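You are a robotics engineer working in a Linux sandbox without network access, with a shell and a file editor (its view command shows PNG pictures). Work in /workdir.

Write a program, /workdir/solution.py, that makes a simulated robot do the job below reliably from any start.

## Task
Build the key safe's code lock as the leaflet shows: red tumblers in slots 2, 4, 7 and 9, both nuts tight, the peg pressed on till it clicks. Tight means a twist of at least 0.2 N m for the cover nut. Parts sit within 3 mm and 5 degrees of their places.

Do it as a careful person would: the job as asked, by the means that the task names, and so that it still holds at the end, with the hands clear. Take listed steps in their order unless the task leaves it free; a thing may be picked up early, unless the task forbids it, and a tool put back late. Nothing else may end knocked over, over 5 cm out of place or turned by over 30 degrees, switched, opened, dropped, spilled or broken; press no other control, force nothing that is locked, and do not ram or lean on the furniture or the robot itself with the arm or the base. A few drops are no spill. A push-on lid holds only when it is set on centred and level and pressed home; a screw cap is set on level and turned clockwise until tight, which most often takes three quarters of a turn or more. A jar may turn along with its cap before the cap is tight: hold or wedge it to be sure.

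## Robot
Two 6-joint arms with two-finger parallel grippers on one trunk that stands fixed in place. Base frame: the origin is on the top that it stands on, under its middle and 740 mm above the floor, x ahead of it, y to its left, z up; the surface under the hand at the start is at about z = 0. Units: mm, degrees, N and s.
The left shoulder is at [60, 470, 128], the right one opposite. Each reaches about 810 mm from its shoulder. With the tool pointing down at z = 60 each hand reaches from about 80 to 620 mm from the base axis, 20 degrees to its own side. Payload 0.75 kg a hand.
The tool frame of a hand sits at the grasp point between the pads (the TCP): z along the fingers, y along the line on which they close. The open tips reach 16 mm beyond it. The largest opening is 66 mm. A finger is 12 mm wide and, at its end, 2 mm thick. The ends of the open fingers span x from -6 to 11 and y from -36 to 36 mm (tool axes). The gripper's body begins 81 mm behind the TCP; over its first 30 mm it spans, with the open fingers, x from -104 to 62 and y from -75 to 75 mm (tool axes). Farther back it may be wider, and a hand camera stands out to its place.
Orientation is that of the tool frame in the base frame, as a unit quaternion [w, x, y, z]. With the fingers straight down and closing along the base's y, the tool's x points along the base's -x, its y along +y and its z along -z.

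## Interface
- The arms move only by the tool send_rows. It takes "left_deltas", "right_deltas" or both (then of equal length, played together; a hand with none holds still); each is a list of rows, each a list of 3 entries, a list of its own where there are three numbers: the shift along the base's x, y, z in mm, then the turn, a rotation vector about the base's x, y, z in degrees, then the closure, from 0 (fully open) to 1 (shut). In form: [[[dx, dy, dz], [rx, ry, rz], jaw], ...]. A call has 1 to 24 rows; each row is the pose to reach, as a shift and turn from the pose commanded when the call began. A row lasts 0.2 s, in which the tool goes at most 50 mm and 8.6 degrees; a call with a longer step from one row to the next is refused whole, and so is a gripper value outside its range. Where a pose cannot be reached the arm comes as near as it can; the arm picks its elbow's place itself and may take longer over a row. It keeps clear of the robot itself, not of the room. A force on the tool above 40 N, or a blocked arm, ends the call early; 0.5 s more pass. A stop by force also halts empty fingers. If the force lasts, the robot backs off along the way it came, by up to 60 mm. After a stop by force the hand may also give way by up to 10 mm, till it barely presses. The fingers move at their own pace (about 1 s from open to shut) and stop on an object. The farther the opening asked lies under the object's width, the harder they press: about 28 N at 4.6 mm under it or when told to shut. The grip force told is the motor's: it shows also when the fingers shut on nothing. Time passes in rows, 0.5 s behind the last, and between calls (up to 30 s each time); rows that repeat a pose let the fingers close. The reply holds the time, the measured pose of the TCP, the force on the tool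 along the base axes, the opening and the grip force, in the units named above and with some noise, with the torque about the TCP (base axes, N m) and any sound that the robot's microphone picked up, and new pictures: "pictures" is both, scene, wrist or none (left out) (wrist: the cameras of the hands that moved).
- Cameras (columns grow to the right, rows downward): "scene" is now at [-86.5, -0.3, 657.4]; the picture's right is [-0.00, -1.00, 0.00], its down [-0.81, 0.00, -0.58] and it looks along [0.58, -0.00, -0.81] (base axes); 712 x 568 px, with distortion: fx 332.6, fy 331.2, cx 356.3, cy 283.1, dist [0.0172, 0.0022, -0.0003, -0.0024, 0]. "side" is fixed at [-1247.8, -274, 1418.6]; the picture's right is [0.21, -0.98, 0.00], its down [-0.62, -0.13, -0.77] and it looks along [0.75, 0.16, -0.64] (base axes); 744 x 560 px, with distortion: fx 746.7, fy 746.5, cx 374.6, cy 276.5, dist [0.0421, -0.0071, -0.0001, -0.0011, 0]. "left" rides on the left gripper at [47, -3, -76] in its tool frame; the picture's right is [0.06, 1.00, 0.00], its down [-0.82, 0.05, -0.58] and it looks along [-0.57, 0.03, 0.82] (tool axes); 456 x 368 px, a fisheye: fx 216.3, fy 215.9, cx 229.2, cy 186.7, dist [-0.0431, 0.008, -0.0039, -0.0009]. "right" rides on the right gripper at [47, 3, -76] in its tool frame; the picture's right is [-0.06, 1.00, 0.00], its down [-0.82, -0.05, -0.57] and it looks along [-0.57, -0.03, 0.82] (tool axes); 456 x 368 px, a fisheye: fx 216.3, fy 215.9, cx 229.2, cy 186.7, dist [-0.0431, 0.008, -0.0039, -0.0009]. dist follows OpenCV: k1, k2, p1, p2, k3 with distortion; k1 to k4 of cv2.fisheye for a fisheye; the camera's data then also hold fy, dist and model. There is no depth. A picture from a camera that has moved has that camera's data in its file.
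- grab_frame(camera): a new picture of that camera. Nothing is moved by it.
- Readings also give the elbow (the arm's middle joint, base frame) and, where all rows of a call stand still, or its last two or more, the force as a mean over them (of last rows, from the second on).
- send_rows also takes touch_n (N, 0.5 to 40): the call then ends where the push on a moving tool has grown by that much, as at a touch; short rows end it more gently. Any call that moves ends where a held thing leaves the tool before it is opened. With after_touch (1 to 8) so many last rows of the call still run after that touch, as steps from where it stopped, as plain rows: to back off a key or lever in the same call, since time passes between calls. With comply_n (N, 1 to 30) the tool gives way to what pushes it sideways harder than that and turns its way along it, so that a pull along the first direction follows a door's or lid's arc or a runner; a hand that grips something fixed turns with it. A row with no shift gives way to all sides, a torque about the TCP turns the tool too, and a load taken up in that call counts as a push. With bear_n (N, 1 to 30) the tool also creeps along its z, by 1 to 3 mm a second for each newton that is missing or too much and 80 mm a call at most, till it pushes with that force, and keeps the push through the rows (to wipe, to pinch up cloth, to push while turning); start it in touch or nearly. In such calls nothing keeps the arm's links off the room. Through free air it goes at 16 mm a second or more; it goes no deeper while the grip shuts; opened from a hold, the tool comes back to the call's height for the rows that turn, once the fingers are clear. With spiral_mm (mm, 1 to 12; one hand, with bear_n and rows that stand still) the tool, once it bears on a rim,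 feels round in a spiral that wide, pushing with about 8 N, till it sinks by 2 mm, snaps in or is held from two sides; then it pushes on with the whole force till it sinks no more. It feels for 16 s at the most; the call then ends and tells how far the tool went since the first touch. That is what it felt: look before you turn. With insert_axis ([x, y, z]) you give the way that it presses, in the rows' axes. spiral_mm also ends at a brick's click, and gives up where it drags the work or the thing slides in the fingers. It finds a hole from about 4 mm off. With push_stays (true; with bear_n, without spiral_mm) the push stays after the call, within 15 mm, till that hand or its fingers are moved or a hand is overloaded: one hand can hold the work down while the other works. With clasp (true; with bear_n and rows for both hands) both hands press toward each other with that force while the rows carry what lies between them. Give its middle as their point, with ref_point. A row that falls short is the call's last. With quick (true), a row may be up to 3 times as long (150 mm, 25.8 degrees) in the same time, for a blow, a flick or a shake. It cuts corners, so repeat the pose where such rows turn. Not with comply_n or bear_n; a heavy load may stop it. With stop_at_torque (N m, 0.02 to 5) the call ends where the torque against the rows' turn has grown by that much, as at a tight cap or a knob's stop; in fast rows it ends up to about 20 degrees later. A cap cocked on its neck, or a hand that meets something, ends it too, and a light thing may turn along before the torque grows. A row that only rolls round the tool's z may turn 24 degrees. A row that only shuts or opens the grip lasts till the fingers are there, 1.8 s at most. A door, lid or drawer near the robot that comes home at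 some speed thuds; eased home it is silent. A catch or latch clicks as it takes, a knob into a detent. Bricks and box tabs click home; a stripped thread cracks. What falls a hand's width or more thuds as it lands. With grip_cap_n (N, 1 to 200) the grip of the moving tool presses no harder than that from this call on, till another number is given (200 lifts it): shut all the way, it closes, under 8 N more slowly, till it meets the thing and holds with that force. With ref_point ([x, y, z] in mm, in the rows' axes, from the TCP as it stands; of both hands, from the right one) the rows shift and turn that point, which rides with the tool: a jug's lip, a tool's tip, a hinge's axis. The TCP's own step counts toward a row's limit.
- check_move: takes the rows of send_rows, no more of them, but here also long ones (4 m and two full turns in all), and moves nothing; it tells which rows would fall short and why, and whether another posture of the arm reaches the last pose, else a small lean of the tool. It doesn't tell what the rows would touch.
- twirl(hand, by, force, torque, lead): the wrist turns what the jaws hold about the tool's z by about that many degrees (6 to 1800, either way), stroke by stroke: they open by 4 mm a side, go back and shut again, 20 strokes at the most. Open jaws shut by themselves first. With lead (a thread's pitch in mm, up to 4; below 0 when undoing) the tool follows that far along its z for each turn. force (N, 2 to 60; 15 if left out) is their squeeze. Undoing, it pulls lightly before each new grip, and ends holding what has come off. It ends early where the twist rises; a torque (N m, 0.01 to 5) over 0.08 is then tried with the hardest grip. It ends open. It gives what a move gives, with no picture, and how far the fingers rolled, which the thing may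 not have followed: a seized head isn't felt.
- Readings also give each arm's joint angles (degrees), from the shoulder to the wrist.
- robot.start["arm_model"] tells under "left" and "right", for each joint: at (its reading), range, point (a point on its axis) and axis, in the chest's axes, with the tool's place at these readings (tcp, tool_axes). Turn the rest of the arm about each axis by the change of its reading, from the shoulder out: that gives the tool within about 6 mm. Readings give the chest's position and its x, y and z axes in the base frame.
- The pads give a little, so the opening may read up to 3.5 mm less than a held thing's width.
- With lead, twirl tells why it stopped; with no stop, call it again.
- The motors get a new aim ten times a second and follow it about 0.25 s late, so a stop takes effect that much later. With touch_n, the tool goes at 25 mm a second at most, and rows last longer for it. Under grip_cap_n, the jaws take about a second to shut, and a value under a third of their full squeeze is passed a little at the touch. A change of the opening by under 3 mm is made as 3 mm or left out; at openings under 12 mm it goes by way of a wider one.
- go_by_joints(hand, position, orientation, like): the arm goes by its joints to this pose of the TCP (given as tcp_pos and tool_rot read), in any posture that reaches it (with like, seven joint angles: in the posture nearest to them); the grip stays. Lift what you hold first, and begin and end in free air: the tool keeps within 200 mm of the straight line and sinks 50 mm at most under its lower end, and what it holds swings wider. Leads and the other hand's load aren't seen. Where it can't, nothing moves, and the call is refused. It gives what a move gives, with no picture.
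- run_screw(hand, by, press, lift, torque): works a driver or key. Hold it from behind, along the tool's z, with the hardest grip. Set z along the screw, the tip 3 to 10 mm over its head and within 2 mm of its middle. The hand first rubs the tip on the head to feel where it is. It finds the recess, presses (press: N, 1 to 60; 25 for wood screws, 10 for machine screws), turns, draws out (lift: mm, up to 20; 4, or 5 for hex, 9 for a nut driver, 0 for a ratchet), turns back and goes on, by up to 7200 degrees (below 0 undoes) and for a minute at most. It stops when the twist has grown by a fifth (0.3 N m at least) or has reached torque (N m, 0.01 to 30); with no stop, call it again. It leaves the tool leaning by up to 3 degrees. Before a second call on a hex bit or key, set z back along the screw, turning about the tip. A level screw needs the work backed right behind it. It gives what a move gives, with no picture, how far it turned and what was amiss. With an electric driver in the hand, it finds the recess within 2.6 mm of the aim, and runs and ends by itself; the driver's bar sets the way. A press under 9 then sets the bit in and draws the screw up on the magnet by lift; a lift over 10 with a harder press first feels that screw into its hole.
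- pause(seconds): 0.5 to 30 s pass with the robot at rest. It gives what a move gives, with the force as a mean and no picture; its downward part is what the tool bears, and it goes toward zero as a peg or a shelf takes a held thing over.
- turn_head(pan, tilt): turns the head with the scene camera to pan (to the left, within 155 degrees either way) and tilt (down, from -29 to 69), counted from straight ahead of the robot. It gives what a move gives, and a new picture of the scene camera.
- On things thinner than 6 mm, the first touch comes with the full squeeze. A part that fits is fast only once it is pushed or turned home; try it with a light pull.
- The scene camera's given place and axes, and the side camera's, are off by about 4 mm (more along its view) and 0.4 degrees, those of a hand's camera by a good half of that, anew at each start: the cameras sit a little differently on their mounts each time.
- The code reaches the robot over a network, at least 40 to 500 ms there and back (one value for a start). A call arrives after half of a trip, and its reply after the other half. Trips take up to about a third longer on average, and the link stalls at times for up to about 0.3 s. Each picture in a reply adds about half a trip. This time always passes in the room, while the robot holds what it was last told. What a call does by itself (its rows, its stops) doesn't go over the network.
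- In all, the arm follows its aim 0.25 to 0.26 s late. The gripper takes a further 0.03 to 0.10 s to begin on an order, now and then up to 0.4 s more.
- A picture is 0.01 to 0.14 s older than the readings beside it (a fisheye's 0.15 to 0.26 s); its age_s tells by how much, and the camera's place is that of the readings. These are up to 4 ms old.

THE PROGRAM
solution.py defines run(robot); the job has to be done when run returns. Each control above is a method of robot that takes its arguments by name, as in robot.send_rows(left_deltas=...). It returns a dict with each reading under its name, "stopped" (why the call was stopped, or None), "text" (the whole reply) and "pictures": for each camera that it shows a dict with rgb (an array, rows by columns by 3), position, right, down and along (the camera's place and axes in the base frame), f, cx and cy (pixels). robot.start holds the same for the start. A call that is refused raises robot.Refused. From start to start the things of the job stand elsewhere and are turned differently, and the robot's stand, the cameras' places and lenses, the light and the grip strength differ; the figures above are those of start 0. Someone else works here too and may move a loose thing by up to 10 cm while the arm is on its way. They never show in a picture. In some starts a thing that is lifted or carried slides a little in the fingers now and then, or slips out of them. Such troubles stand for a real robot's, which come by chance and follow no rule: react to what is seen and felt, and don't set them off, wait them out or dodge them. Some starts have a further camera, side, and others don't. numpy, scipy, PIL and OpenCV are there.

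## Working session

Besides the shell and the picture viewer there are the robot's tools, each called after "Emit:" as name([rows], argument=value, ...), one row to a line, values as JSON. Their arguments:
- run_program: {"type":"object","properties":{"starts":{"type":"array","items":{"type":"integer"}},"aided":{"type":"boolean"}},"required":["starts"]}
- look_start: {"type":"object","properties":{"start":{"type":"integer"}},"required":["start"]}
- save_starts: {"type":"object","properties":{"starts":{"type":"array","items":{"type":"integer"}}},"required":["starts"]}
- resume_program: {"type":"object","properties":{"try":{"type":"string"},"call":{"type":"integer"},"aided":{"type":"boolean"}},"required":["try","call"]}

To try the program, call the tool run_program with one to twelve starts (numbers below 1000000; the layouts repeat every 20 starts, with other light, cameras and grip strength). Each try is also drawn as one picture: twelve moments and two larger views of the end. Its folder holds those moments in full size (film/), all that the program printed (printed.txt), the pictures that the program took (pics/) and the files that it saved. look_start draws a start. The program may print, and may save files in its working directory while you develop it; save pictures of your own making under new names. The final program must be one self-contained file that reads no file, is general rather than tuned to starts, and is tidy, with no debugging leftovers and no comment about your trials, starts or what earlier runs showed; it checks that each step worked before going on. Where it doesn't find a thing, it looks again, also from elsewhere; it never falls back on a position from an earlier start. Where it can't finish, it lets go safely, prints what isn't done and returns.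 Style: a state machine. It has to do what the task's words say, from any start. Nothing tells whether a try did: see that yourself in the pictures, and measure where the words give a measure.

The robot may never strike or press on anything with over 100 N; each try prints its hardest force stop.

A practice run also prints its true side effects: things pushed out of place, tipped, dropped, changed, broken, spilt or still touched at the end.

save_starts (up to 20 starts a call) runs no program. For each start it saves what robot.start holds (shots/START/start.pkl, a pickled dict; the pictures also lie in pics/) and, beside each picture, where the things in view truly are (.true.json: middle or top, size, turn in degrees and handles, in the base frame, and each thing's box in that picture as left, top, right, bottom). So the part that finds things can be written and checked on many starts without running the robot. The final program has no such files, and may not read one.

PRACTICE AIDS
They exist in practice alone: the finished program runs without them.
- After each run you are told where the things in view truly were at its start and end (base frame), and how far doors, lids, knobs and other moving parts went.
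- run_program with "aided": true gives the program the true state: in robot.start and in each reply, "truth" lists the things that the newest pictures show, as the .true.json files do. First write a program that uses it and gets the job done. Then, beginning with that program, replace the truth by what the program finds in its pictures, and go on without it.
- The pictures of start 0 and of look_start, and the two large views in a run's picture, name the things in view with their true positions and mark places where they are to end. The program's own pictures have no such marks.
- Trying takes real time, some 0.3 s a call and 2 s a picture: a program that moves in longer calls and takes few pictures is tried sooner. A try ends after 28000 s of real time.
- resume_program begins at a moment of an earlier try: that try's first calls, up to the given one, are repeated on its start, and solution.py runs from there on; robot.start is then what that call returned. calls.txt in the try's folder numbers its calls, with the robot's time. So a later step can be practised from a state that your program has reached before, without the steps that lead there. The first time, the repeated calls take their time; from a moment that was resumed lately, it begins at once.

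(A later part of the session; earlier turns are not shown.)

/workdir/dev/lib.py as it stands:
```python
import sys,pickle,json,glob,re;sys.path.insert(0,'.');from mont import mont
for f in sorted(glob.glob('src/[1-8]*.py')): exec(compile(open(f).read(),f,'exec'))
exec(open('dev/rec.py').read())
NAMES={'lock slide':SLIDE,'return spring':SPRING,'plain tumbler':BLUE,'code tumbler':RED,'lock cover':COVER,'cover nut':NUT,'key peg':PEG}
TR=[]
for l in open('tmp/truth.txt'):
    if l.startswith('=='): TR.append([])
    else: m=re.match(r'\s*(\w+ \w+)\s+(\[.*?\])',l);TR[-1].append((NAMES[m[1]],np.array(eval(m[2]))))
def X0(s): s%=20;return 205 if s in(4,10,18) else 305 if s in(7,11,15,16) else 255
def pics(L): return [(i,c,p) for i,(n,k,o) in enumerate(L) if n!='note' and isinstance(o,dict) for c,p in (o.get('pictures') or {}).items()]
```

```bash
cd /workdir; cat src/50_arm* src/30_board*
```

```text
# ---------------------------------------------------------------- the arms

UPPER_ARM, FOREARM, WRIST_TO_TCP = np.array([59.55, 0.0, 300.0]), 300.0, 199.75
JOINT_LIMITS = np.array([[-150, -60, -72, -150, 10, -165], [150, 66, 81, 150, 120, 165]])
STIFFNESS = np.array([0.75, 4.6, 3.96, 0.18, 0.65, 0.18])  # N m per degree
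DROOP = np.diag([0, 0.78, 0.62, 0.57, 0.42, 0])  # degrees per unit of gravity load
DROOP[1, 2], DROOP[1, 4], DROOP[2, 4] = 0.77, 0.2, 0.25
FULL_OPENING = 66.0
TIP, PAD = np.array([4.3, 0.0, 16.0]), np.array([3.8, 0.0, 12.5])
DOWN = turn(Y, 180)


def chain(shoulder, q):
    """The frames of upper arm, forearm, wrist and tool in the base frame."""
    q = np.moveaxis(q, -1, 0)
    upper = shift(*shoulder) @ turn(Z, q[0]) @ turn(Y, q[1])
    fore = upper @ shift(*UPPER_ARM) @ turn(Y, q[2])
    wrist = fore @ shift(FOREARM) @ turn(X, q[3]) @ turn(Y, q[4])
    return upper, fore, wrist, wrist @ turn(X, q[5]) @ shift(WRIST_TO_TCP) @ turn(Y, 90)


def inverse_chain(shoulder, tool):
    """The joint angles for tool poses in the base frame; out of reach, the elbow comes out straight."""
    wrist = tool[..., :3, 3] - WRIST_TO_TCP * tool[..., :3, 2] - shoulder
    out, up, reach, upper = np.hypot(wrist[..., 0], wrist[..., 1]), wrist[..., 2], norm(wrist, axis=-1), norm(UPPER_ARM)
    cosine = (upper ** 2 + reach ** 2 - FOREARM ** 2) / (2 * upper * reach)
    rise = np.arctan2(up, out) + np.arccos(np.clip(cosine, -1, 1))
    waist = np.degrees(np.arctan2(wrist[..., 1], wrist[..., 0]))
    lean = np.degrees(np.arctan2(UPPER_ARM[2], UPPER_ARM[0]) - rise)
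    slope = -np.degrees(np.arctan2(up - upper * np.sin(rise), out - upper * np.cos(rise)))
    m = turn(Y, -slope) @ turn(Z, -waist) @ tool @ turn(Y, -90)
    hand = np.degrees([np.arctan2(m[..., 1, 0], -m[..., 2, 0]), np.arccos(m[..., 0, 0].clip(-1, 1)),
                       np.arctan2(m[..., 0, 1], m[..., 0, 2])])
    return np.stack([waist, lean, slope - lean, *hand], -1)


def strain(q):
    """How awkward a posture is: infinite beyond the joints' ranges, high near a straight elbow or wrist."""
    within = ((q > JOINT_LIMITS[0]) & (q < JOINT_LIMITS[1])).all(-1)
    cost = (np.maximum(-45 - q[..., 2], 0) / 20) ** 2 + (np.maximum(35 - q[..., 4], 0) / 20) ** 2
    return np.where(within, cost + (q[..., 3] / 110) ** 2 + (q[..., 5] / 300) ** 2, np.inf)


def both_fingers(points, opening):
    """Points given on the finger at +y, measured from its pad, for both fingers in the tool frame."""
    points = np.asarray(points) + (0, opening / 2, 0)
    return np.stack([points, points * (1, -1, 1)])


FINGER_EDGES = (((-0.8, 0, 15.2), (-26.4, 7.05, -55), (1, 1, 0), 0.04, 0.6, 24),
                ((9.4, 0.16, 15.2), (20.2, 24.7, -40), (0, -1, 0), 0.06, 0.6, 20),
                ((-0.8, 0, 15.2), (9.4, 0, 15.2), (0, 0, -1), 0.2, 0.8, 8))
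FINGER_PIECES = (((-0.6, 0, 16), (9.3, 0, 16), (9.3, 2.4, 16), (21, 24, -40), (21, 5, -40), (-24, 6, -58),
                  (-22, 30, -58)),
                 ((27, 5, -46), (27, 30, -46), (34, 7, -58), (34, 36, -58), (30, 7, -78), (30, 60, -78),
                  (-22, 7, -78), (-22, 60, -78), (-22, 6, -55)))


def find_mount(view, opening):
    """Corrects the camera's pose in the tool frame by the outline of the open fingers."""
    rows = [(np.add(a, t * np.subtract(b, a)), unit(np.subtract(b, a)), inward)
            for a, b, inward, first, last, count in FINGER_EDGES for t in np.linspace(first, last, count)]
    points, tangents, inwards = (both_fingers(column, width).reshape(-1, 3)
                                 for column, width in zip(zip(*rows), (opening, 0, 0)))
    light = np.sqrt(np.minimum(view.rgb.max(2), 150))
    normals = edge_normals(view, points, tangents, inwards)[1]
    shifts = grid(*[range(-8, 9)] * 3)
    pixels = view.project(points - shifts[:, None])
    contrast = sample(light, pixels - 3 * normals) - 1.5 * sample(light, pixels + 3 * normals)
    x = np.r_[shifts[contrast.mean(1).argmax()], 0, 0, 0]
    for reach in (6, 4, 2, 2):
        pixels, normals, _ = edge_normals(view, points, tangents, inwards, nudge(view.pose, x))
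        found, strength = seek_edges(light if reach > 2 else view.rgb.mean(2) / 10, pixels, normals, reach)
        normals *= (strength > 0.25)[:, None]
        x = solve(lambda x: np.sum((view.project(points, nudge(view.pose, x)) - found) * normals, 1),
                  x, np.diag([0.1, 0.1, 0.1, 200, 200, 200]), reach / 4)[0]
    return nudge(view.pose, x)


class Arm:
    """One arm: learns how its true pose differs from its readings, and how its joints trail a command."""

    OFFSET, PLAY, SAG, BASE, TOOL = (slice(i, i + 6) for i in range(0, 30, 6))
    PLAY_SPREAD = np.array([0.05, 0.05, 0.06, 0.1, 0.1, 0.15])
    BOARD_CREEP = np.array([0.05, 0.05, 0, 0, 0, 0.005])

    def __init__(self, robot, side, base):
        self.robot, self.side, self.base = robot, side, base
        self.sign = 1 if side == "left" else -1
        self.shoulder = np.array([60.0, 470.0 * self.sign, 128.0])
        self.parking = np.array([-8.0 * self.sign, -8, 10, 0, 88, -8 * self.sign])
        self.error = np.zeros(30)
        self.spread = np.diag(np.r_[0.9, 0.7, 0.8, 2.2, 2, 2, self.PLAY_SPREAD, 0, 0.3, 0.4, 0.3, 0.3, 0,
                                    4, 4, 0.5, 0.15, 0.15, 0.4, 0.4, 0.4, 0.4, 0.2, 0.2, 0.2] ** 2)
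        self.trail = np.c_[np.zeros(6), [0.24, 0.55, 0.43, 0.06, 0.03, 0.3]]
        self.trail_spread = np.tile(np.diag([0.15, 0.08]) ** 2, (6, 1, 1))
        self.q, self.command, self.jaw, self.clicked = None, None, 0.0, False
        self.read(robot.start)
        view = View(self.picture)
        view.pose = inv(chain(self.shoulder, self.q)[3]) @ view.pose
        self.mount = find_mount(view, self.opening)

    def read(self, reply):
        reading = shift(*reply[self.side + "_tcp_pos"])
        reading[:3, :3] = Rotation.from_quat(np.roll(reply[self.side + "_tool_rot"], -1)).as_matrix()
        q = inverse_chain(self.shoulder, reading)
        if self.q is not None:
            keep = np.ones(30)
            keep[self.PLAY] = np.exp(-np.abs(q - self.q).mean() / 10 - 0.08)
            self.error *= keep
            self.spread *= np.outer(keep, keep)
            self.spread[self.PLAY, self.PLAY] += np.diag((1 - keep[self.PLAY] ** 2) * self.PLAY_SPREAD ** 2)
        self.q, self.reply, self.opening = q, reply, reply[self.side + "_opening"]
        self.picture = (reply.get("pictures") or {}).get(self.side)
        self.clicked |= bool(re.search("heard:.*(snap|click)", reply.get("text", "")))

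    def gravity_load(self, q):
        upper, fore, wrist, tool = chain(self.shoulder, q)
        load = np.zeros(np.shape(q))
        load[..., 1], load[..., 2] = -upper[..., 2, 0], fore[..., 2, 2]
        moment = np.cross(tool[..., :3, 2], [0, 0, -1])
        load[..., 3], load[..., 4] = np.sum(moment * fore[..., :3, 0], -1), np.sum(moment * wrist[..., :3, 1], -1)
        return load

    def deviation(self, q, error):
        """How far the joints truly stand from their readings."""
        return error[self.OFFSET] + error[self.PLAY] + error[self.SAG] * self.gravity_load(q)

    def frames(self, q=None, error=None):
        q, error = self.q if q is None else q, self.error if error is None else error
        base = nudge(self.base, error[self.BASE])
        *links, tool = (base @ frame for frame in chain(self.shoulder, q + self.deviation(q, error)))
        return *links, tool @ twist(error[self.TOOL])

    def tool(self, q=None, error=None):
        return self.frames(q, error)[3]

    def joints(self, tool):
        """The readings at which the tool truly has these poses."""
        in_base = inv(nudge(self.base, self.error[self.BASE])) @ tool @ inv(twist(self.error[self.TOOL]))
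        q = inverse_chain(self.shoulder, in_base)
        return q - self.deviation(q, self.error)

    def look(self, bench):
        """A picture of the hand camera; what it shows of the bench corrects the arm's model."""
        view = View(self.picture or self.robot.grab_frame(camera=self.side)["pictures"][self.side])
        self.picture = None
        for piece in FINGER_PIECES:
            for finger in both_fingers(piece, self.opening):
                between = (finger + finger[:, None]).reshape(-1, 3) / 2
                cv2.fillConvexPoly(view.clear, cv2.convexHull(view.project(between, self.mount).astype(np.int32)), 0)
        view.clear = cv2.erode(view.clear, np.ones((7, 7)), borderValue=0)
        view.pose = self.tool() @ self.mount
        jacobian = np.array([gap(view.pose, self.tool(error=self.error + step) @ self.mount)
                             for step in np.eye(30) * 0.01]).T * 100
        self.spread[self.BASE, self.BASE] += np.diag(self.BOARD_CREEP ** 2)
        cross = self.spread @ jacobian.T
        covariance = jacobian @ cross
        information = bench.register(view, covariance, lost=np.trace(covariance[3:, 3:]) > 2)
        if information is not None:
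            for _ in range(2):
                self.error += cross @ np.linalg.solve(covariance, gap(self.tool() @ self.mount, view.pose))
            self.spread -= cross @ np.linalg.solve(np.eye(6) + information @ covariance, information) @ cross.T
            self.spread = (self.spread + self.spread.T) / 2
        return add_cues(view)

    def lead(self, q, heading):
        """The command that brings the joints to q against gravity and friction."""
        return q - self.gravity_load(q) @ DROOP.T + self.trail[:, 0] + heading * self.trail[:, 1]

    def learn_trail(self, heading, travel):
        miss = self.command - self.lead(self.q, heading)
        for j in range(6):
            self.trail_spread[j, 0, 0] += 5e-5 + 2e-4 * travel[:3].mean()
            if abs(heading[j]) > 0.9 and travel[j] > 0.4:
                row = np.array([1, heading[j]])
                cross = self.trail_spread[j] @ row
                gain = cross / (row @ cross + 0.2 ** 2)
                self.trail[j] += gain * miss[j].clip(-0.6, 0.6)
                self.trail_spread[j] -= np.outer(gain, cross)

    def take_command(self):
        """Commands the present pose outright, so that rows can count from a pose that is known."""
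        command = self.lead(self.q, 0)
        pose = chain(self.shoulder, command)[3]
        try:
            self.read(self.robot.go_by_joints(
                hand=self.side, position=pose[:3, 3].tolist(), like=list(self.reply[self.side + "_joint angles"]),
                orientation=np.roll(Rotation.from_matrix(pose[:3, :3]).as_quat(), 1).tolist()))
            self.command = self.q if self.reply["stopped"] else command
        except self.robot.Refused:  # after a stop, the robot holds the pose that it reads
            self.command = self.q

    def send(self, steps, picture=False, **options):
        """Sends rows. Tells whether they ran to their end; only a stop at a torque is no setback."""
        rows = [[step[:3].tolist(), step[3:].tolist(), self.jaw] for step in steps]
        if picture:
            options["pictures"] = "wrist"
        command, self.command = self.command, None
        self.read(self.robot.send_rows(**{self.side + "_deltas": rows}, **options))
        stopped = self.reply["stopped"]
        if not stopped and "out of reach" not in self.reply["text"]:
            self.command = command
        if stopped and "torque" not in stopped:
            raise Setback(stopped)
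        return not stopped

    def rows_for(self, start, end):
        """How many rows the even way between two sets of joint angles takes."""
        poses = chain(self.shoulder, np.linspace(start, end, 13))[3]
        turned = Rotation.from_matrix((inv(poses[:-1]) @ poses[1:])[:, :3, :3]).magnitude()
        return 12 * max(norm(np.diff(poses[:, :3, 3], axis=0), axis=1).max() / 46, np.degrees(turned.max()) / 8)

    def play(self, commands, picture=False, **options):
        if self.command is None:
            self.take_command()
        poses = [chain(self.shoulder, self.command)[3]]
        for start, end in zip([self.command, *commands], commands):
            poses.extend(chain(self.shoulder, np.linspace(start, end, int(self.rows_for(start, end)) + 2)[1:])[3])
        poses += [poses[-1]] * picture
        self.command = commands[-1]
        for first in range(0, len(poses) - 1, 24):
            steps = [gap(poses[first], pose) for pose in poses[first + 1:first + 25]]
            self.send(steps, picture and first + 25 >= len(poses), **options)

    def drive(self, path, picture=False):
        """Goes through joint targets, one to a row where they lie close. Gives the joints' last headings."""
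        path = np.atleast_2d(path)
        heading = np.tanh(np.diff(np.vstack([self.q, path]), axis=0) / 0.04)
        self.play(self.lead(path, heading), picture)
        return heading[-1]

    def move(self, path, picture=False):
        """Drives through free air and eases into the goal."""
        path, before = np.vstack([self.q, path]), self.q
        rows = self.rows_for(*path[-2:])
        easing = [path[-1] + (path[-2] - path[-1]) * left / rows for left in (0.5, 0.1) if rows > 2.5 * left]
        heading = self.drive([*path[1:-1], *easing, path[-1]], picture)
        if self.command is not None:
            self.learn_trail(heading, np.abs(self.q - before))

    def line(self, goal, step=12.0):
        """Joint targets along the straight line to a tool pose."""
        start = self.tool()
        way = gap(start, goal)
        count = int(max(norm(way[:3]) / step, norm(way[3:]) / 6)) + 1
        path = self.joints(np.array([nudge(start, way * (i + 1) / count) for i in range(count)]))
        return np.unwrap(np.vstack([self.q, path]), period=360, axis=0)[1:].clip(*JOINT_LIMITS * 1.04)

    def push(self, newtons, picture=False):
        """Presses down on what the tool touches."""
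        lever = (self.tool(self.q + np.eye(6) * 0.01)[:, 2, 3] - self.tool()[2, 3]) / np.radians(0.01) / 1000
        deflection = -newtons * lever / STIFFNESS
        self.play([self.lead(self.q, np.tanh(deflection / 0.2)) + deflection], picture)

    def roll(self, angle, pace=22.0, **options):
        """Turns the last joint alone to that angle. Tells whether it got there."""
        if self.command is None:
            self.take_command()
        way = angle - self.command[5]
        axis = np.r_[0, 0, 0, chain(self.shoulder, self.command)[3][:3, 2]]
        self.command = np.r_[self.command[:5], angle]
        calls = int(abs(way) / pace / 23) + 1
        steps = np.linspace(0, way / calls, int(abs(way) / calls / pace) + 2)[1:, None] * axis
        return all(self.send(steps, **options) for _ in range(calls))

    def twist_to(self, angle):
        """Rolls the upright hand clockwise. Gives the torque with which it ends, its own friction included."""
        self.roll(angle)
        return self.reply[self.side + "_moment"][2]

    def set_opening(self, opening):
        """The opening for the rows to come."""
        self.jaw = float(np.clip(1 - opening / FULL_OPENING, 0, 1))

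    def grip(self, opening, picture=False):
        self.set_opening(opening)
        self.send(np.zeros((1 + picture, 6)), picture)


# ---------------------------------------------------------------- the board and the lock case

MAT_TOP, RACK_TOP, CASE_TOP, RAIL_TOP, COVER_TOP, STUD_TOP = 12.0, 21.3, 37.0, 52.0, 58.0, 72.0
SLOTS = {digit: (28.0 if i < 5 else -28.0, 50.0 - 25 * (i % 5))
         for i, digit in enumerate((1, 2, 3, 4, 5, 6, 7, 8, 9, 0))}
CODE = (2, 4, 7, 9)
CHANNEL, POCKET, STUDS = (0.0, 11.0), (0.0, -55.0), ((0.0, 83.0), (0.0, -83.0))
RACKS = ((-45.0, 230.0), (45.0, 230.0))


@dataclass(eq=False)
class Box:
    pose: np.ndarray
    half: np.ndarray


def block(centre, half_x, half_y, top, bottom=0.0):
    return Box(shift(*centre, (top + bottom) / 2), np.array([half_x, half_y, (top - bottom) / 2]))


def moved(pose, boxes):
    return [Box(pose @ box.pose, box.half) for box in boxes]


BOARD = block((45, 0), 160, 350, MAT_TOP, -50)
BOARD_BOXES = [block((0, 0), 2000, 2000, 0, -200), BOARD] + [block(rack, 16, 98, RACK_TOP) for rack in RACKS]
CASE_BOXES = [block((0, 0), 52, 98, CASE_TOP)] + [block(stud, 39.4, 7.1, RAIL_TOP) for stud in STUDS]
STUD_BOXES = [block(stud, 3, 3, STUD_TOP) for stud in STUDS]


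def in_boxes(boxes, points):
    """The points in each box's own frame, and the boxes' half sizes."""
    return carry(inv([box.pose for box in boxes]), points), np.array([box.half for box in boxes])[:, None]


def distances(boxes, points):
    """Signed distance of every point from every box."""
    local, half = in_boxes(boxes, points)
    x, y, z = np.moveaxis(np.abs(local) - half, -1, 0)
    return np.sqrt(x.clip(0) ** 2 + y.clip(0) ** 2 + z.clip(0) ** 2) + np.maximum(np.maximum(x, y), z).clip(None, 0)


def hidden(eye, points, boxes, margin=1.5):
    """Which points lie behind or deep in one of the boxes; a box does not hide its own surface."""
    local, half = in_boxes(boxes, points)
    way = in_boxes(boxes, eye)[0] - local + 1e-9
    low, high = (-half - margin - local) / way, (half + margin - local) / way
    enter, leave = np.minimum(low, high).max(-1), np.maximum(low, high).min(-1)
    return ((enter > 0) & (enter < 1) & (leave > enter) | (np.abs(local) < half - 1.5).all(-1)).any(0)


def rim(centre, half_x, half_y, height, spacing, hole=False):
    """Edge points of a level rectangle: place, and direction from bright to dark."""
    rows = []
    for normal in np.array([(1, 0), (-1, 0), (0, 1), (0, -1)]):
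        side = np.abs(normal[::-1]) * (half_x, half_y)
        for t in np.linspace(-1, 1, max(4, int(2 * side.max() / spacing) + 1))[1:-1]:
            rows.append([*(centre + normal * (half_x, half_y) + t * side), height, *(-normal if hole else normal), 0])
    return np.array(rows)


def bench_edges():
    """Edge points, their directions, which are the case's, and which show only if a wall faces the camera."""
    around = carry(turn(Z, np.arange(0, 360, 30)), [1, 0, 0])[:, 0]
    board = [rim((45, 0), 156, 346, MAT_TOP, 10, hole=True)] + [rim(rack, 16, 98, RACK_TOP, 9) for rack in RACKS]
    board_rims = [rim((x, y + 40 * i), 7.5, 4.5, RACK_TOP, 4, hole=True) for x, y in RACKS for i in range(-2, 3)]
    case_rims = [rim(slot, 7.55, 4.7, CASE_TOP, 3, hole=True) for slot in SLOTS.values()]
    case_rims += [rim(stud, 39.4, 7.1, RAIL_TOP, 7) for stud in STUDS]
    case_rims += [rim(CHANNEL, 6.6, 50.7, CASE_TOP, 6, hole=True), np.c_[(*POCKET, CASE_TOP) + 7.6 * around, -around]]
    groups = [np.vstack(board), np.vstack(board_rims), rim((0, 0), 52, 98, CASE_TOP, 6), np.vstack(case_rims)]
    group = np.repeat(np.arange(4), [len(rows) for rows in groups])
    return *np.split(np.vstack(groups), 2, 1), group >= 2, group % 2 == 1


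EDGES, EDGE_OUTWARDS, ON_CASE, NEEDS_WALL = bench_edges()
EDGE_BIAS = 0.14


class Bench:
    """Where the lock case and the parts are, as far as it is known."""

    def __init__(self):
        self.case = np.eye(4)
        self.case_spread = np.zeros((3, 3))
        self.parts = []

    def doubt_case(self, mm):
        """The case stands loose on the board, so it may have slid by about that much."""
        self.case_spread += np.diag([mm, mm, mm / 2]) ** 2

    def move_case(self, case):
        for part in self.parts:
            if part.seated:
                part.pose = case @ inv(self.case) @ part.pose
        self.case = case

    def fixtures(self):
        return BOARD_BOXES + moved(self.case, CASE_BOXES + STUD_BOXES)

    def boxes(self, *but):
        parts = [part for part in self.parts if part not in but]
        return self.fixtures() + [box for part in parts for box in moved(part.pose, part.kind.boxes)]

    def support_height(self, points):
        """The height of what a thing rests on at these places."""
        boxes = BOARD_BOXES + moved(self.case, CASE_BOXES[:1])
        boxes += [moved(part.pose, COVER.boxes)[0] for part in self.parts if part.kind is COVER]
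        local, half = in_boxes(boxes, points)
        tops = np.array([[box.pose[2, 3] + box.half[2]] for box in boxes])
        return np.max((np.abs(local) < half)[..., :2].all(-1) * tops, 0)

    def shifted_case(self, x):
        return nudge(self.case, [x[0], x[1], 0, 0, 0, x[2]])

    def edges(self, case, chosen=slice(None)):
        return np.where(ON_CASE[chosen, None], carry(case, EDGES[chosen]), EDGES[chosen])

    def visible_edges(self, view, case, boxes):
        points = self.edges(case)
        outwards = np.where(ON_CASE[:, None], EDGE_OUTWARDS @ case[:3, :3].T, EDGE_OUTWARDS)
        pixels, normals, gain = edge_normals(view, points, np.cross(outwards, [0, 0, 1]), outwards)
        to_eye = view.pose[:3, 3] - points
        wall_pixels = 10 * view.focal[0] * np.sum(to_eye * outwards, 1) / np.sum(to_eye ** 2, 1)
        seen = (sample(view.clear, pixels) > 0) & (gain > 0.25) & (~NEEDS_WALL | (wall_pixels > 3))
        seen[seen] = ~hidden(view.pose[:3, 3], points[seen], boxes)
        return np.flatnonzero(seen), pixels[seen], normals[seen]

    def search_turn(self, view):
        """The turn of the camera that lays the long outlines best on the mat's borders."""
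        chosen, _, normals = self.visible_edges(view, self.case, self.boxes())
        points, normals = self.edges(self.case, chosen)[~NEEDS_WALL[chosen]], normals[~NEEDS_WALL[chosen]]
        red, green = view.rgb[..., 0], view.rgb[..., 1]
        off_mat = np.clip(10 * (red - green) / (red + green + 10) + 1, -1, 1) * view.clear
        off_mat = cv2.GaussianBlur(off_mat, (0, 0), 3)

        def score(vector):
            pixels = view.project(points, view.pose @ twist(vector))
            return np.sum(sample(off_mat, pixels - 4 * normals) - sample(off_mat, pixels + 4 * normals))

        steps = np.arange(-9.1, 9.2, 1.3)
        best = max(grid([0], [0], [0], steps, steps, np.arange(-8, 8.1, 2)), key=score)
        return gap(view.pose, view.pose @ twist(best))

    def register(self, view, covariance, lost=False):
        """Corrects camera and case by the edges in the picture. Gives the information on the camera, or None."""
        guess, boxes = view.pose, self.boxes()
        image = view.rgb[..., 0] / max(np.percentile(view.rgb[::4, ::4, 0], 90), 60)
        self.doubt_case(0.08)
        prior = np.zeros((9, 9))
        prior[:6, :6], prior[6:, 6:] = inv(covariance), inv(self.case_spread)
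        x = np.r_[self.search_turn(view) if lost else np.zeros(6), 0, 0, 0]
        for reach in (12, 8, 5, 3, 2, 2) if lost or self.case_spread[:2].max() > 4 else (7, 4, 2, 2):
            view.pose = nudge(guess, x)
            expected, pixels, normals = self.visible_edges(view, self.shifted_case(x[6:]), boxes)
            view.pose = guess
            found, strength = seek_edges(image, pixels, normals, reach)
            chosen, found, normals = (a[strength > 0.03] for a in (expected, found, normals))
            if len(chosen) < 15:
                return None

            def residuals(x):
                projected = view.project(self.edges(self.shifted_case(x[6:]), chosen), nudge(guess, x))
                return np.sum((projected - found) * normals, 1) + EDGE_BIAS

            x, information = solve(residuals, x, prior / 2, reach / 4)
        if np.sum(np.abs(residuals(x)) < 1) < 0.5 * len(expected):
            return None
        view.pose = nudge(guess, x)
        self.move_case(self.shifted_case(x[6:]))
        posterior = inv(2 * information + prior)
        self.case_spread = posterior[6:, 6:]
        return inv(posterior[:6, :6]) - prior[:6, :6]

    def find_base(self, view):
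        """The robot's base in the board frame, from a picture of the head camera; None without a board."""
        white = np.median(view.rgb[view.rgb[..., 2] >= np.percentile(view.rgb[..., 2], 88)], 0)
        red, green, blue = np.moveaxis((view.rgb + 5) / white, -1, 0)
        mat = ((green > 1.27 * red) & (blue > 1.27 * red) & (blue < 1.35 * green)).astype(np.uint8)
        count, labels, stats, _ = cv2.connectedComponentsWithStats(cv2.morphologyEx(mat, cv2.MORPH_OPEN, disc(3)))
        if count < 2:
            return None
        rows, columns = np.nonzero(labels == 1 + stats[1:, cv2.CC_STAT_AREA].argmax())
        centre, size, angle = cv2.minAreaRect(view.hit(np.c_[columns, rows], MAT_TOP)[:, :2].astype(np.float32))
        angle = (angle + (90 if size[0] > size[1] else 0) + 90) % 180 - 90
        reported = view.pose
        view.pose = inv(shift(*centre) @ turn(Z, angle) @ shift(-BOARD.pose[0, 3])) @ reported
        if self.register(view, np.diag([15, 15, 15, 1, 1, 1]) ** 2) is None:
            return None
        base = turn(Z, gap(reported, view.pose)[5])
        return shift(*(view.pose[:2, 3] - (base @ reported)[:2, 3])) @ base
```

```bash
cd /workdir; cat src/40_parts*; cat dev/t_flip.py
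```

```text
# ---------------------------------------------------------------- the parts

def chamfered(half, inset=0.0, length=0.0):
    """Corners of a block whose top and bottom ends taper."""
    x, y, z = half
    signs = grid((1, -1), (1, -1), (1, -1))
    return np.vstack([signs * (x, y, z - length), signs * (x - inset, y - inset, z)])


def lathe(*profile):
    """Corners of a turned shape, from pairs of radius and height."""
    return carry(turn(Z, np.arange(0, 360, 15)), [(radius, 0, height) for radius, height in profile]).reshape(-1, 3)


@dataclass
class Pinch:
    """Two opposite faces to grip, across y of the frame, with their half size and the spots (x, z) for the pads."""
    frame: np.ndarray
    width: float
    face: tuple
    spots: np.ndarray
    cost: float = 0.0


def all_round(width, height, offsets):
    """Pinches across a turned shape, best at that height."""
    return [Pinch(shift(0, 0, height) @ turn(Z, spin), width, (99, 99), grid([0], offsets))
            for spin in range(0, 180, 15)]


@dataclass(eq=False)
class Kind:
    """A sort of part. Its frame is in the middle of its bounding box, with z up as it is built in.

    rests holds the ways it can lie, in groups by the number of quarter turns that bring it upright.
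    """
    name: str
    colour: str
    pieces: list
    rests: list
    pinches: list
    round: bool = False
    reversible: bool = True
    bore: float = 0.0

    def __post_init__(self):
        self.corners = np.vstack(self.pieces)
        self.half = self.corners.max(0)
        self.boxes = [Box(shift(*(p.max(0) + p.min(0)) / 2), np.ptp(p, axis=0) / 2) for p in self.pieces]
        self.symmetries = turn(Z, np.arange(0, 360, 15 if self.round else 180 if self.reversible else 360))
        if self.reversible:
            self.symmetries = np.vstack([self.symmetries, self.symmetries @ turn(X, 180)])


@dataclass(eq=False)
class Part:
    kind: Kind
    pose: np.ndarray
    score: float = 0.0
    exact: bool = False
    seated: bool = False

    @property
    def centre(self):
        return self.pose[:3, 3]


UPRIGHT, ON_SIDE, ON_END, INVERTED = np.eye(4), turn(X, 90), turn(Y, 90), turn(X, 180)
TUMBLER = ([chamfered((7, 4, 14), 1.3, 2.5)], [[UPRIGHT], [ON_SIDE, ON_END]],
           [Pinch(UPRIGHT, 8, (7, 11.5), grid((-3, 0, 3), (-7, 0, 7))),
            Pinch(turn(Z, 90), 14, (4, 11.5), grid((-3.5, -2, 0, 2, 3.5), (-7, 0, 7))),
            Pinch(ON_SIDE, 28, (6, 3), grid((-2, 0, 2), (-2, 0, 2)), 2)])
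RED, BLUE = Kind("red tumbler", "red", *TUMBLER), Kind("blue tumbler", "blue", *TUMBLER)
SLIDE = Kind("slide", "yellow", [chamfered((49.7, 5.7, 11.7))], [[UPRIGHT], [ON_END], [ON_SIDE]],
             [Pinch(UPRIGHT, 12, (50, 10), grid((-20, 0, 20), (-6, 0, 6))),
              Pinch(ON_SIDE, 24, (49, 5), grid((-20, 0, 20), (-2, 0, 2)))])
SPRING = Kind("spring", "steel", [lathe((7, -13), (7, 13))], [[UPRIGHT], [ON_SIDE]],
              all_round(14, 0, (-8, -4, 0, 4, 8)), round=True, bore=5.2)
NUT = Kind("nut", "yellow", [lathe((13.2, -2.5), (13.2, 6.5)), lathe((8, -6.5), (8, -2.5))],
           [[UPRIGHT], [ON_SIDE], [INVERTED]], all_round(26, 1, (-2.5, 0, 3)), round=True, reversible=False, bore=3.1)
PEG = Kind("peg", "yellow", [lathe((9, -13), (9, -0.8)), lathe((5.2, -1), (5.2, 10)), lathe((7.9, 9.6), (7.9, 13))],
           [[UPRIGHT], [turn(X, 94)], [INVERTED]], all_round(18, -6, (0, 2.5)), round=True, reversible=False)
COVER = Kind("cover", "black",
             [chamfered((45, 98, 2)) - (0, 0, 11), chamfered((16, 22, 6)) - (0, 0, 3), lathe((3.5, 3), (3.5, 13))],
             [[UPRIGHT]], [Pinch(UPRIGHT, 44, (16, 9), grid([0], [-2.5])),
                           Pinch(turn(Z, 90), 32, (22, 9), grid([0], [-2.5]), 3)], reversible=False)
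KINDS = [COVER, SLIDE, NUT, PEG, RED, BLUE, SPRING]


# ---------------------------------------------------------------- finding the parts

GREYS = ("steel", "black")
MAT_GRID = grid(range(-105, 200, 8), range(-340, 341, 8), [MAT_TOP])


def tints(rgb):
    """For each colour, a contrast that is about zero or less on table, mat, wood and metal."""
    red, green, blue = np.moveaxis(rgb, -1, 0)
    return {"red": red - 1.7 * green + 0.7 * blue, "blue": blue - green,
            "yellow": green - blue - 1.4 * np.maximum(red - green, 0)}


def glare(view, yellow):
    """The blown-out patches that are edged with yellow, and so are brass."""
    green = view.rgb[..., 1]
    count, labels = cv2.connectedComponents((green > max(0.9 * green.max(), 190)).astype(np.uint8))
    around = (cv2.dilate(labels.astype(np.float32), disc(7)).astype(int) * (labels == 0)).ravel()
    share = np.bincount(around, yellow.ravel(), count) / np.bincount(around, minlength=count).clip(1)
    return (share[labels] > 0.12) & (labels > 0)


def add_cues(view):
    """Gives a placed view, for each colour, a vote from -1 to 1 per pixel and an image for exact edges."""
    pixels = view.project(MAT_GRID)
    mat = sample(view.rgb, pixels)[sample(view.clear, pixels) > 0]
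    mat = np.vstack([mat[(mat[:, 1] > 1.2 * mat[:, 0]) & (mat[:, 1] > 25)], (80, 117, 110)])
    balance = (65, 100, 102) / np.median(mat / mat[:, 1:2], 0) / np.percentile(mat[:, 1], 75)
    rgb = view.rgb * balance.astype(np.float32)
    log = np.log(rgb + 4)
    chroma = tints(log)
    view.edges = {colour: tint - 0.2 * rgb[..., 1] for colour, tint in tints(rgb).items()}
    chroma["yellow"][glare(view, chroma["yellow"] > 0.35)] = 0.7
    chroma["yellow"] = cv2.morphologyEx(chroma["yellow"], cv2.MORPH_CLOSE, disc(5 if view.fisheye else 1))
    brass = 0.5 * rgb[..., 1] - 0.8 * rgb[..., 2]  # high also on walls that mirror the mat
    view.edges["yellow"] = np.where(chroma["yellow"] > 0.69, brass.clip(0), brass)
    view.votes = {colour: ((chroma[colour] - limit) / 0.1).clip(-1, 1)
                  for colour, limit in (("red", 0.2), ("blue", 0.17), ("yellow", 0.35))}
    view.votes["red"] = np.minimum(view.votes["red"], (log[..., 0] - log[..., 2]) / 0.1).clip(-1, 1)
    grey = np.minimum((log[..., 0] - log[..., 1] + 0.3) / 0.06, (0.2 - np.abs(chroma["blue"])) / 0.06)
    grey = np.minimum(grey, -view.votes["red"]).clip(-1, 1)
    size = 7 if view.fisheye else 3
    light = log[..., 1]
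    view.edges["bore"] = rgb[..., 0]
    groove = np.minimum((cv2.morphologyEx(light, cv2.MORPH_CLOSE, disc(5 * size)) - light - 0.4) / 0.1, grey)
    if not view.fisheye:
        speck = grey - cv2.dilate(cv2.morphologyEx(grey, cv2.MORPH_OPEN, disc(13)), disc(3)) - 1
        groove = np.maximum(groove, speck)
    steel = np.minimum(cv2.dilate(groove, disc(size)), cv2.morphologyEx(grey, cv2.MORPH_CLOSE, disc(size)))
    view.votes["steel"] = cv2.morphologyEx(steel, cv2.MORPH_OPEN, disc(size)).clip(-1, 1)
    view.votes["black"] = np.minimum(grey, (4.65 - light) / 0.1).clip(-1, 1)
    view.edges["steel"] = 15 * cv2.GaussianBlur(view.votes["steel"], (0, 0), 1)
    view.edges["black"] = 10 * log[..., 0] - 40 * light
    for votes in view.votes.values():
        votes *= view.clear
    return view


def outline(view, kind, pose, count=48):
    """Points on the part's outline as the camera sees it: in its own frame, as pixels, and their normals."""
    eye = carry(inv(pose), view.pose[:3, 3])[0]
    ahead = unit(-eye)
    across = np.linalg.svd(ahead[None])[2][1:] * norm(eye)

    def flat(points):
        return ((points - eye) @ across.T / np.maximum((points - eye) @ ahead, 1)[:, None]).astype(np.float32)

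    pieces = kind.pieces
    if kind is SLIDE:  # a face that is seen at a grazing angle is a mirror and does not show as brass
        facing = np.abs(unit(eye - np.sign(eye) * kind.half * np.eye(3))).diagonal() * (np.abs(eye) > kind.half)
        pieces = [kind.corners[((kind.corners * eye > 0) & (facing >= min(0.25, facing.max()))).any(1)]]
    rings = [piece[cv2.convexHull(flat(piece), returnPoints=False)[:, 0]] for piece in pieces]
    lengths = [np.r_[0, np.cumsum(norm(flat(np.roll(ring, -1, 0)) - flat(ring), axis=1))] for ring in rings]
    spacing = min(max(length[-1] for length in lengths) / count, 4 if kind is COVER else 1.8)
    rows = []
    for ring, length in zip(rings, lengths):
        places = np.arange(spacing / 2, length[-1], spacing)
        index = np.searchsorted(length, places) - 1
        sides = np.roll(ring, -1, 0)[index] - ring[index]
        points = ring[index] + sides * ((places - length[index]) / np.diff(length)[index])[:, None]
        others = [flat(other) for other in rings if other is not ring]
        free = [all(cv2.pointPolygonTest(other, point, True) < -0.7 for other in others)
                for point in flat(points).tolist()]
        rows.append(np.hstack([points, unit(sides), unit(points - ring.mean(0))])[free])
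    points, tangents, outwards = np.split(np.vstack(rows), 3, 1)
    pixels, normals, _ = edge_normals(view, points, tangents, outwards, inv(pose) @ view.pose)
    return points, pixels, normals


def bore_rim(view, kind, pose):
    """The same for the mouth of the part's bore, if that faces the camera."""
    camera = inv(pose) @ view.pose
    around = lathe((1, 0))[:24 if kind.bore and abs(unit(camera[:3, 3])[2]) > 0.5 else 0]
    points = kind.bore * around + (0, 0, np.copysign(kind.half[2], camera[2, 3]))
    return points, *edge_normals(view, points, np.cross(around, [0, 0, 1]), -around, camera)[:2]


def refine(views, kind, pose, boxes, freedom, reaches=(4, 2, 2)):
    """Fits the outline in all views. The rows of freedom are the ways in which the pose may be off.

    Gives the pose and the share of the outline that lies on edges.
    """
    x, met, seen, whole = np.zeros(7), 0, 0, 0
    prior = np.diag(np.r_[np.zeros(6), 8.0])
    prior[:6, :6] = inv(freedom.T @ freedom) / 2
    for stage, reach in enumerate(reaches):
        matches, seen, whole = [], 0, 0
        for view, trace in itertools.product(views, (outline, bore_rim)):
            points, pixels, normals = trace(view, kind, nudge(pose, x))
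            shown = sample(view.clear, pixels) > 0
            shown &= ~hidden(view.pose[:3, 3], carry(nudge(pose, x), points), boxes, 0.3)
            seen, whole = seen + shown.sum(), whole + len(shown)
            votes = view.votes[kind.colour]
            image = view.edges[kind.colour] if stage >= len(reaches) - 2 or kind is COVER else 15 * votes
            image = view.edges["bore"] if trace is bore_rim else image
            found, strength = seek_edges(image, pixels[shown], normals[shown], reach)
            inside = sample(votes, found - (2.5 if view.fisheye else 1.2) * normals[shown])
            good = (strength > 1.5) & ((inside > -0.5) | (trace is bore_rim))
            matches.append((view, points[shown][good], found[good], normals[shown][good]))

        def residuals(x):
            trial, blur = nudge(pose, x), x[6]
            return blur + np.concatenate([np.sum((view.project(carry(trial, points)) - found) * normals, 1)
                                          for view, points, found, normals in matches])

        x = solve(residuals, x, prior, reach / 3)[0]
        x[6] = np.clip(x[6], -0.6, 0.6)
        met = np.sum(np.exp(-residuals(x) ** 2 / 2))
    return nudge(pose, x), met / max(seen, 0.2 * whole)


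def rested(kind, rotation, point, height):
    """The pose in which the part, so turned, rests at that place on a surface of that height."""
    return shift(point[0], point[1], height - carry(rotation, kind.corners)[:, 2].min()) @ rotation


def paint(image, view, pieces, pose, origin=(0, 0)):
    for piece in pieces:
        pixels = np.round((view.project(carry(pose, piece)) - origin) * 16).astype(np.int32)
        cv2.fillConvexPoly(image, cv2.convexHull(pixels), 1, cv2.LINE_8, 4)
    return image


def postures(kind, leaning):
    """The turns in which a part may be found, in one group for each way of resting or leaning."""
    rests = sum(kind.rests, [])
    if leaning:
        rests = [turn(X, tilt) @ turn(Z, spin) for tilt in range(0, 91 if kind.reversible else 181, 30)
                 for spin in ([0] if kind.round or tilt == 0 else range(0, 180, 45))]
    step = 30 if leaning else 6 if kind.half.max() > 30 else 15
    span = 90 if kind is COVER or kind.reversible and not leaning else 180
    return [turn(Z, [0] if kind.round and tilt_of(rest) < 1 else range(-span, span, step)) @ rest for rest in rests]


RESTING, PROPPED, LEANING = (np.diag(spread) for spread in (
    (6, 6, 0.2, 0.3, 0.3, 20), (6, 6, 4, 1.5, 1.5, 20), (6, 6, 6, 20, 20, 20)))


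def match(bench, views, votes, kind, point, leaning):
    """The part of that kind which fits best near the point, and the votes that it covers in square mm."""
    steps = np.arange(-18, 18.1, 1.5) * (2.5 if kind is COVER else 1)
    places = grid(point[0] + steps, point[1] + steps, range(-12, 25, 3) if leaning else [6 if kind is COVER else 0])
    places[:, 2] = (places[:, 2] + bench.support_height(places)).clip(0)
    support, close = bench.support_height(point)[0], views[0].fisheye

    def best_place(rotation):
        pose, covered = rested(kind, rotation, point, support), 0
        centres = places + (0, 0, pose[2, 3] - support)
        for view, image in zip(views, votes):
            scale = view.focal[0] / norm(view.pose[:3, 3] - point)
            size, reach = int(1.3 * norm(kind.half) * scale) + 2, int(1.7 * steps[-1] * scale) + 2
            middle = view.project(pose[:3, 3])
            shape = paint(np.zeros((2 * size + 1,) * 2, np.float32), view, kind.pieces, pose, middle - size)
            window = cv2.getRectSubPix(image, (2 * (size + reach) + 1,) * 2, middle.tolist())
            response = cv2.matchTemplate(window, shape, cv2.TM_CCORR) / float(scale ** 2 * len(views))
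            covered += sample(response, view.project(centres) - middle + reach)
        return covered.max(), shift(*centres[covered.argmax()]) @ rotation

    def best_of(guesses, count):
        return sorted(guesses, key=lambda guess: -guess[0])[:count]

    groups = [[UPRIGHT]] if kind is SPRING and close else postures(kind, leaning)
    guesses = [guess for group in groups for guess in best_of(map(best_place, group), 2)]
    freedom = LEANING if leaning else PROPPED if kind is COVER and close else RESTING
    fits = []
    for covered, pose in best_of(guesses, 12 if close else 1):
        pose, score = refine(views, kind, pose, bench.boxes(), freedom, (7, 4, 3, 2, 2) if close else (2, 2))
        corners = carry(pose, kind.corners)
        afloat, sunk = distances(bench.boxes(), corners).min(), -distances(BOARD_BOXES[:2], corners).min()
        if leaning:
            score -= 0.1 * max(afloat - 2, sunk - 2.5, 0)
        fits.append((Part(kind, pose, score, close and score > 0.5), covered))
    return max(fits, key=lambda fit: fit[0].score)


def find_parts(bench, views, within, kinds):
    """Adds to the bench the parts of these kinds that show at places for which within() holds."""
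    for colour in dict.fromkeys(kind.colour for kind in kinds):
        votes = [view.votes[colour].copy() for view in views]
        open_pixels = [(image > 0).astype(np.uint8) for image in votes]

        def explain(pieces, pose):
            for view, image, pixels in zip(views, votes, open_pixels):
                shape = paint(np.zeros_like(pixels), view, pieces, pose)
                image[shape > 0] = 0
                pixels[cv2.dilate(shape, disc(7 if view.fisheye else 3)) > 0] = 0

        for part in bench.parts:
            if part.kind.colour == colour or colour == "steel":
                explain(part.kind.pieces, part.pose)
        if colour in GREYS:
            for box in bench.fixtures()[2:]:
                explain([chamfered(box.half)], box.pose)
        for view, pixels in zip(views, open_pixels):
            for _ in range(20):
                _, labels, stats, middles = cv2.connectedComponentsWithStats(pixels)
                middles = np.nan_to_num(middles)
                points = view.hit(middles, bench.support_height(view.hit(middles, 25)) + 10)
                areas = stats[:, cv2.CC_STAT_AREA] * (norm(points - view.pose[:3, 3], axis=1) / view.focal[0]) ** 2
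                areas *= within(points) & (np.arange(len(areas)) > 0)
                blob = areas.argmax()
                if areas[blob] < (4000 if colour == "black" else 60 if view.fisheye else 30):
                    break
                sorts = [kind for kind in kinds if kind.colour == colour and (kind is not SLIDE or areas[blob] > 400)]
                best = None
                for leaning in (False, True)[:1 + (view.fisheye and colour not in GREYS)] if sorts else ():
                    fits = [match(bench, views, votes, kind, points[blob], leaning) for kind in sorts]
                    part, covered = max(fits, key=lambda fit: fit[1] * (fit[0].score + 0.3))
                    if covered > 0 and within(part.centre[None]) and part.score > (best.score + 0.15 if best else 0.25):
                        best = part
                    if part.score > 0.7:
                        break
                before = pixels[labels == blob].sum()
                if best:
                    bench.parts.append(best)
                    explain(best.kind.pieces, best.pose)
                if pixels[labels == blob].sum() > 0.85 * before:
                    pixels[labels == blob] = 0


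COIL_PITCH, COIL_RADIUS, COILS_SEEN = 3.6, 6.2, 0.43


def coil_wave(places, to_eye):
    """The stripes of the coils as a complex wave, as they show through these places of the spring's frame."""
    to_eye = to_eye / norm(to_eye[:2])
    nearest = places - np.outer(places[:, :2] @ to_eye[:2], to_eye)
    depth = np.sqrt(np.maximum(COIL_RADIUS ** 2 - np.sum(nearest[:, :2] ** 2, 1), 0))
    x, y, z = (nearest + np.outer(depth, to_eye)).T
    weight = depth ** 3 * (SPRING.half[2] - np.abs(z)).clip(0, 1)
    return weight / weight.sum() * np.exp(1j * (2 * np.pi * z / COIL_PITCH - np.arctan2(y, x)))


def find_coils(bench, views, point, radius, pitch=0.8):
    """Seeks the spring lying on its side, which shows by its stripes on any ground. Gives pose and score."""
    steps, window = (pitch * np.arange(-count, count + 1) for count in (int(radius / pitch) + 25, 25))
    places, offsets = point + grid(steps, steps, [0]), grid(window, window, [0])
    places[:, 2] = bench.support_height(places if radius > 10 else point) + SPRING.half[0]
    turns = turn(Z, np.arange(0, 180, 10 if radius > 10 else 4)) @ ON_SIDE
    scores = np.zeros((len(turns), len(places)))
    for view in views:
        pixels = view.project(places).reshape(len(steps), -1, 2)
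        light = sample(np.log(view.rgb[..., 1] + 20), pixels)
        light = (light - cv2.GaussianBlur(light, (0, 0), 1.2)) * sample(view.clear, pixels)
        for score, rotation in zip(scores, turns[:, :3, :3]):
            wave = coil_wave(offsets @ rotation, (view.pose[:3, 3] - point) @ rotation).reshape(len(window), -1)
            stripes = np.hypot(cv2.filter2D(light, -1, wave.real), cv2.filter2D(light, -1, wave.imag))
            score += (stripes / np.sqrt(cv2.filter2D(light ** 2, -1, np.abs(wave)) / 2 + 2e-4)).ravel() / len(views)
    scores[:, norm((places - point)[:, :2], axis=1) > radius] = 0
    i, j = np.unravel_index(scores.argmax(), scores.shape)
    return find_coils(bench, views, places[j], 8) if radius > 10 else (shift(*places[j]) @ turns[i], scores[i, j])
exec(open('dev/lib.py').read())
rng=np.random.default_rng(0)
for s in (0,7,18):
    o=pickle.load(open(f'shots/{s}/start.pkl','rb'));B=Bench();b=B.find_base(View(o['pictures']['scene']))
    class F: start=o
    arms=[Arm(F,h,b) for h in('left','right')]
    for k,seat in {NUT:shift(0,83,70),PEG:shift(0,0,88),SLIDE:shift(*CHANNEL,39)@turn(Z,90),RED:shift(*SLOTS[4],41)}.items():
        bx=B.boxes()+furniture(b)+(moved(shift(0,0,67),COVER.boxes) if k in(NUT,PEG) else []);out=[]
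        for rest in sum(k.rests[1:],[]):
            for i in range(3):
                p=Part(k,rested(k,turn(Z,rng.uniform(0,360))@rest,(rng.choice([125,155]),rng.choice([-60,60])),12));line=f'{angle_between(p.pose[:3,2],[0,0,1]):.0f}'
                for _ in range(4):
                    pl=plan_transfer(arms,p,seat,bx,2.5)
                    if not pl: line+=' NONE';break
                    line+=f'({tilt_of(p.pose@pl.grasp):.0f}/{tilt_of(pl.goal@pl.grasp):.0f})'+('S' if pl.to_seat else f'{angle_between(pl.goal[:3,2],[0,0,1]):.0f}');p.pose=pl.goal
                    if pl.to_seat: break
                out.append(line)
        print(s,k.name,*out)
```

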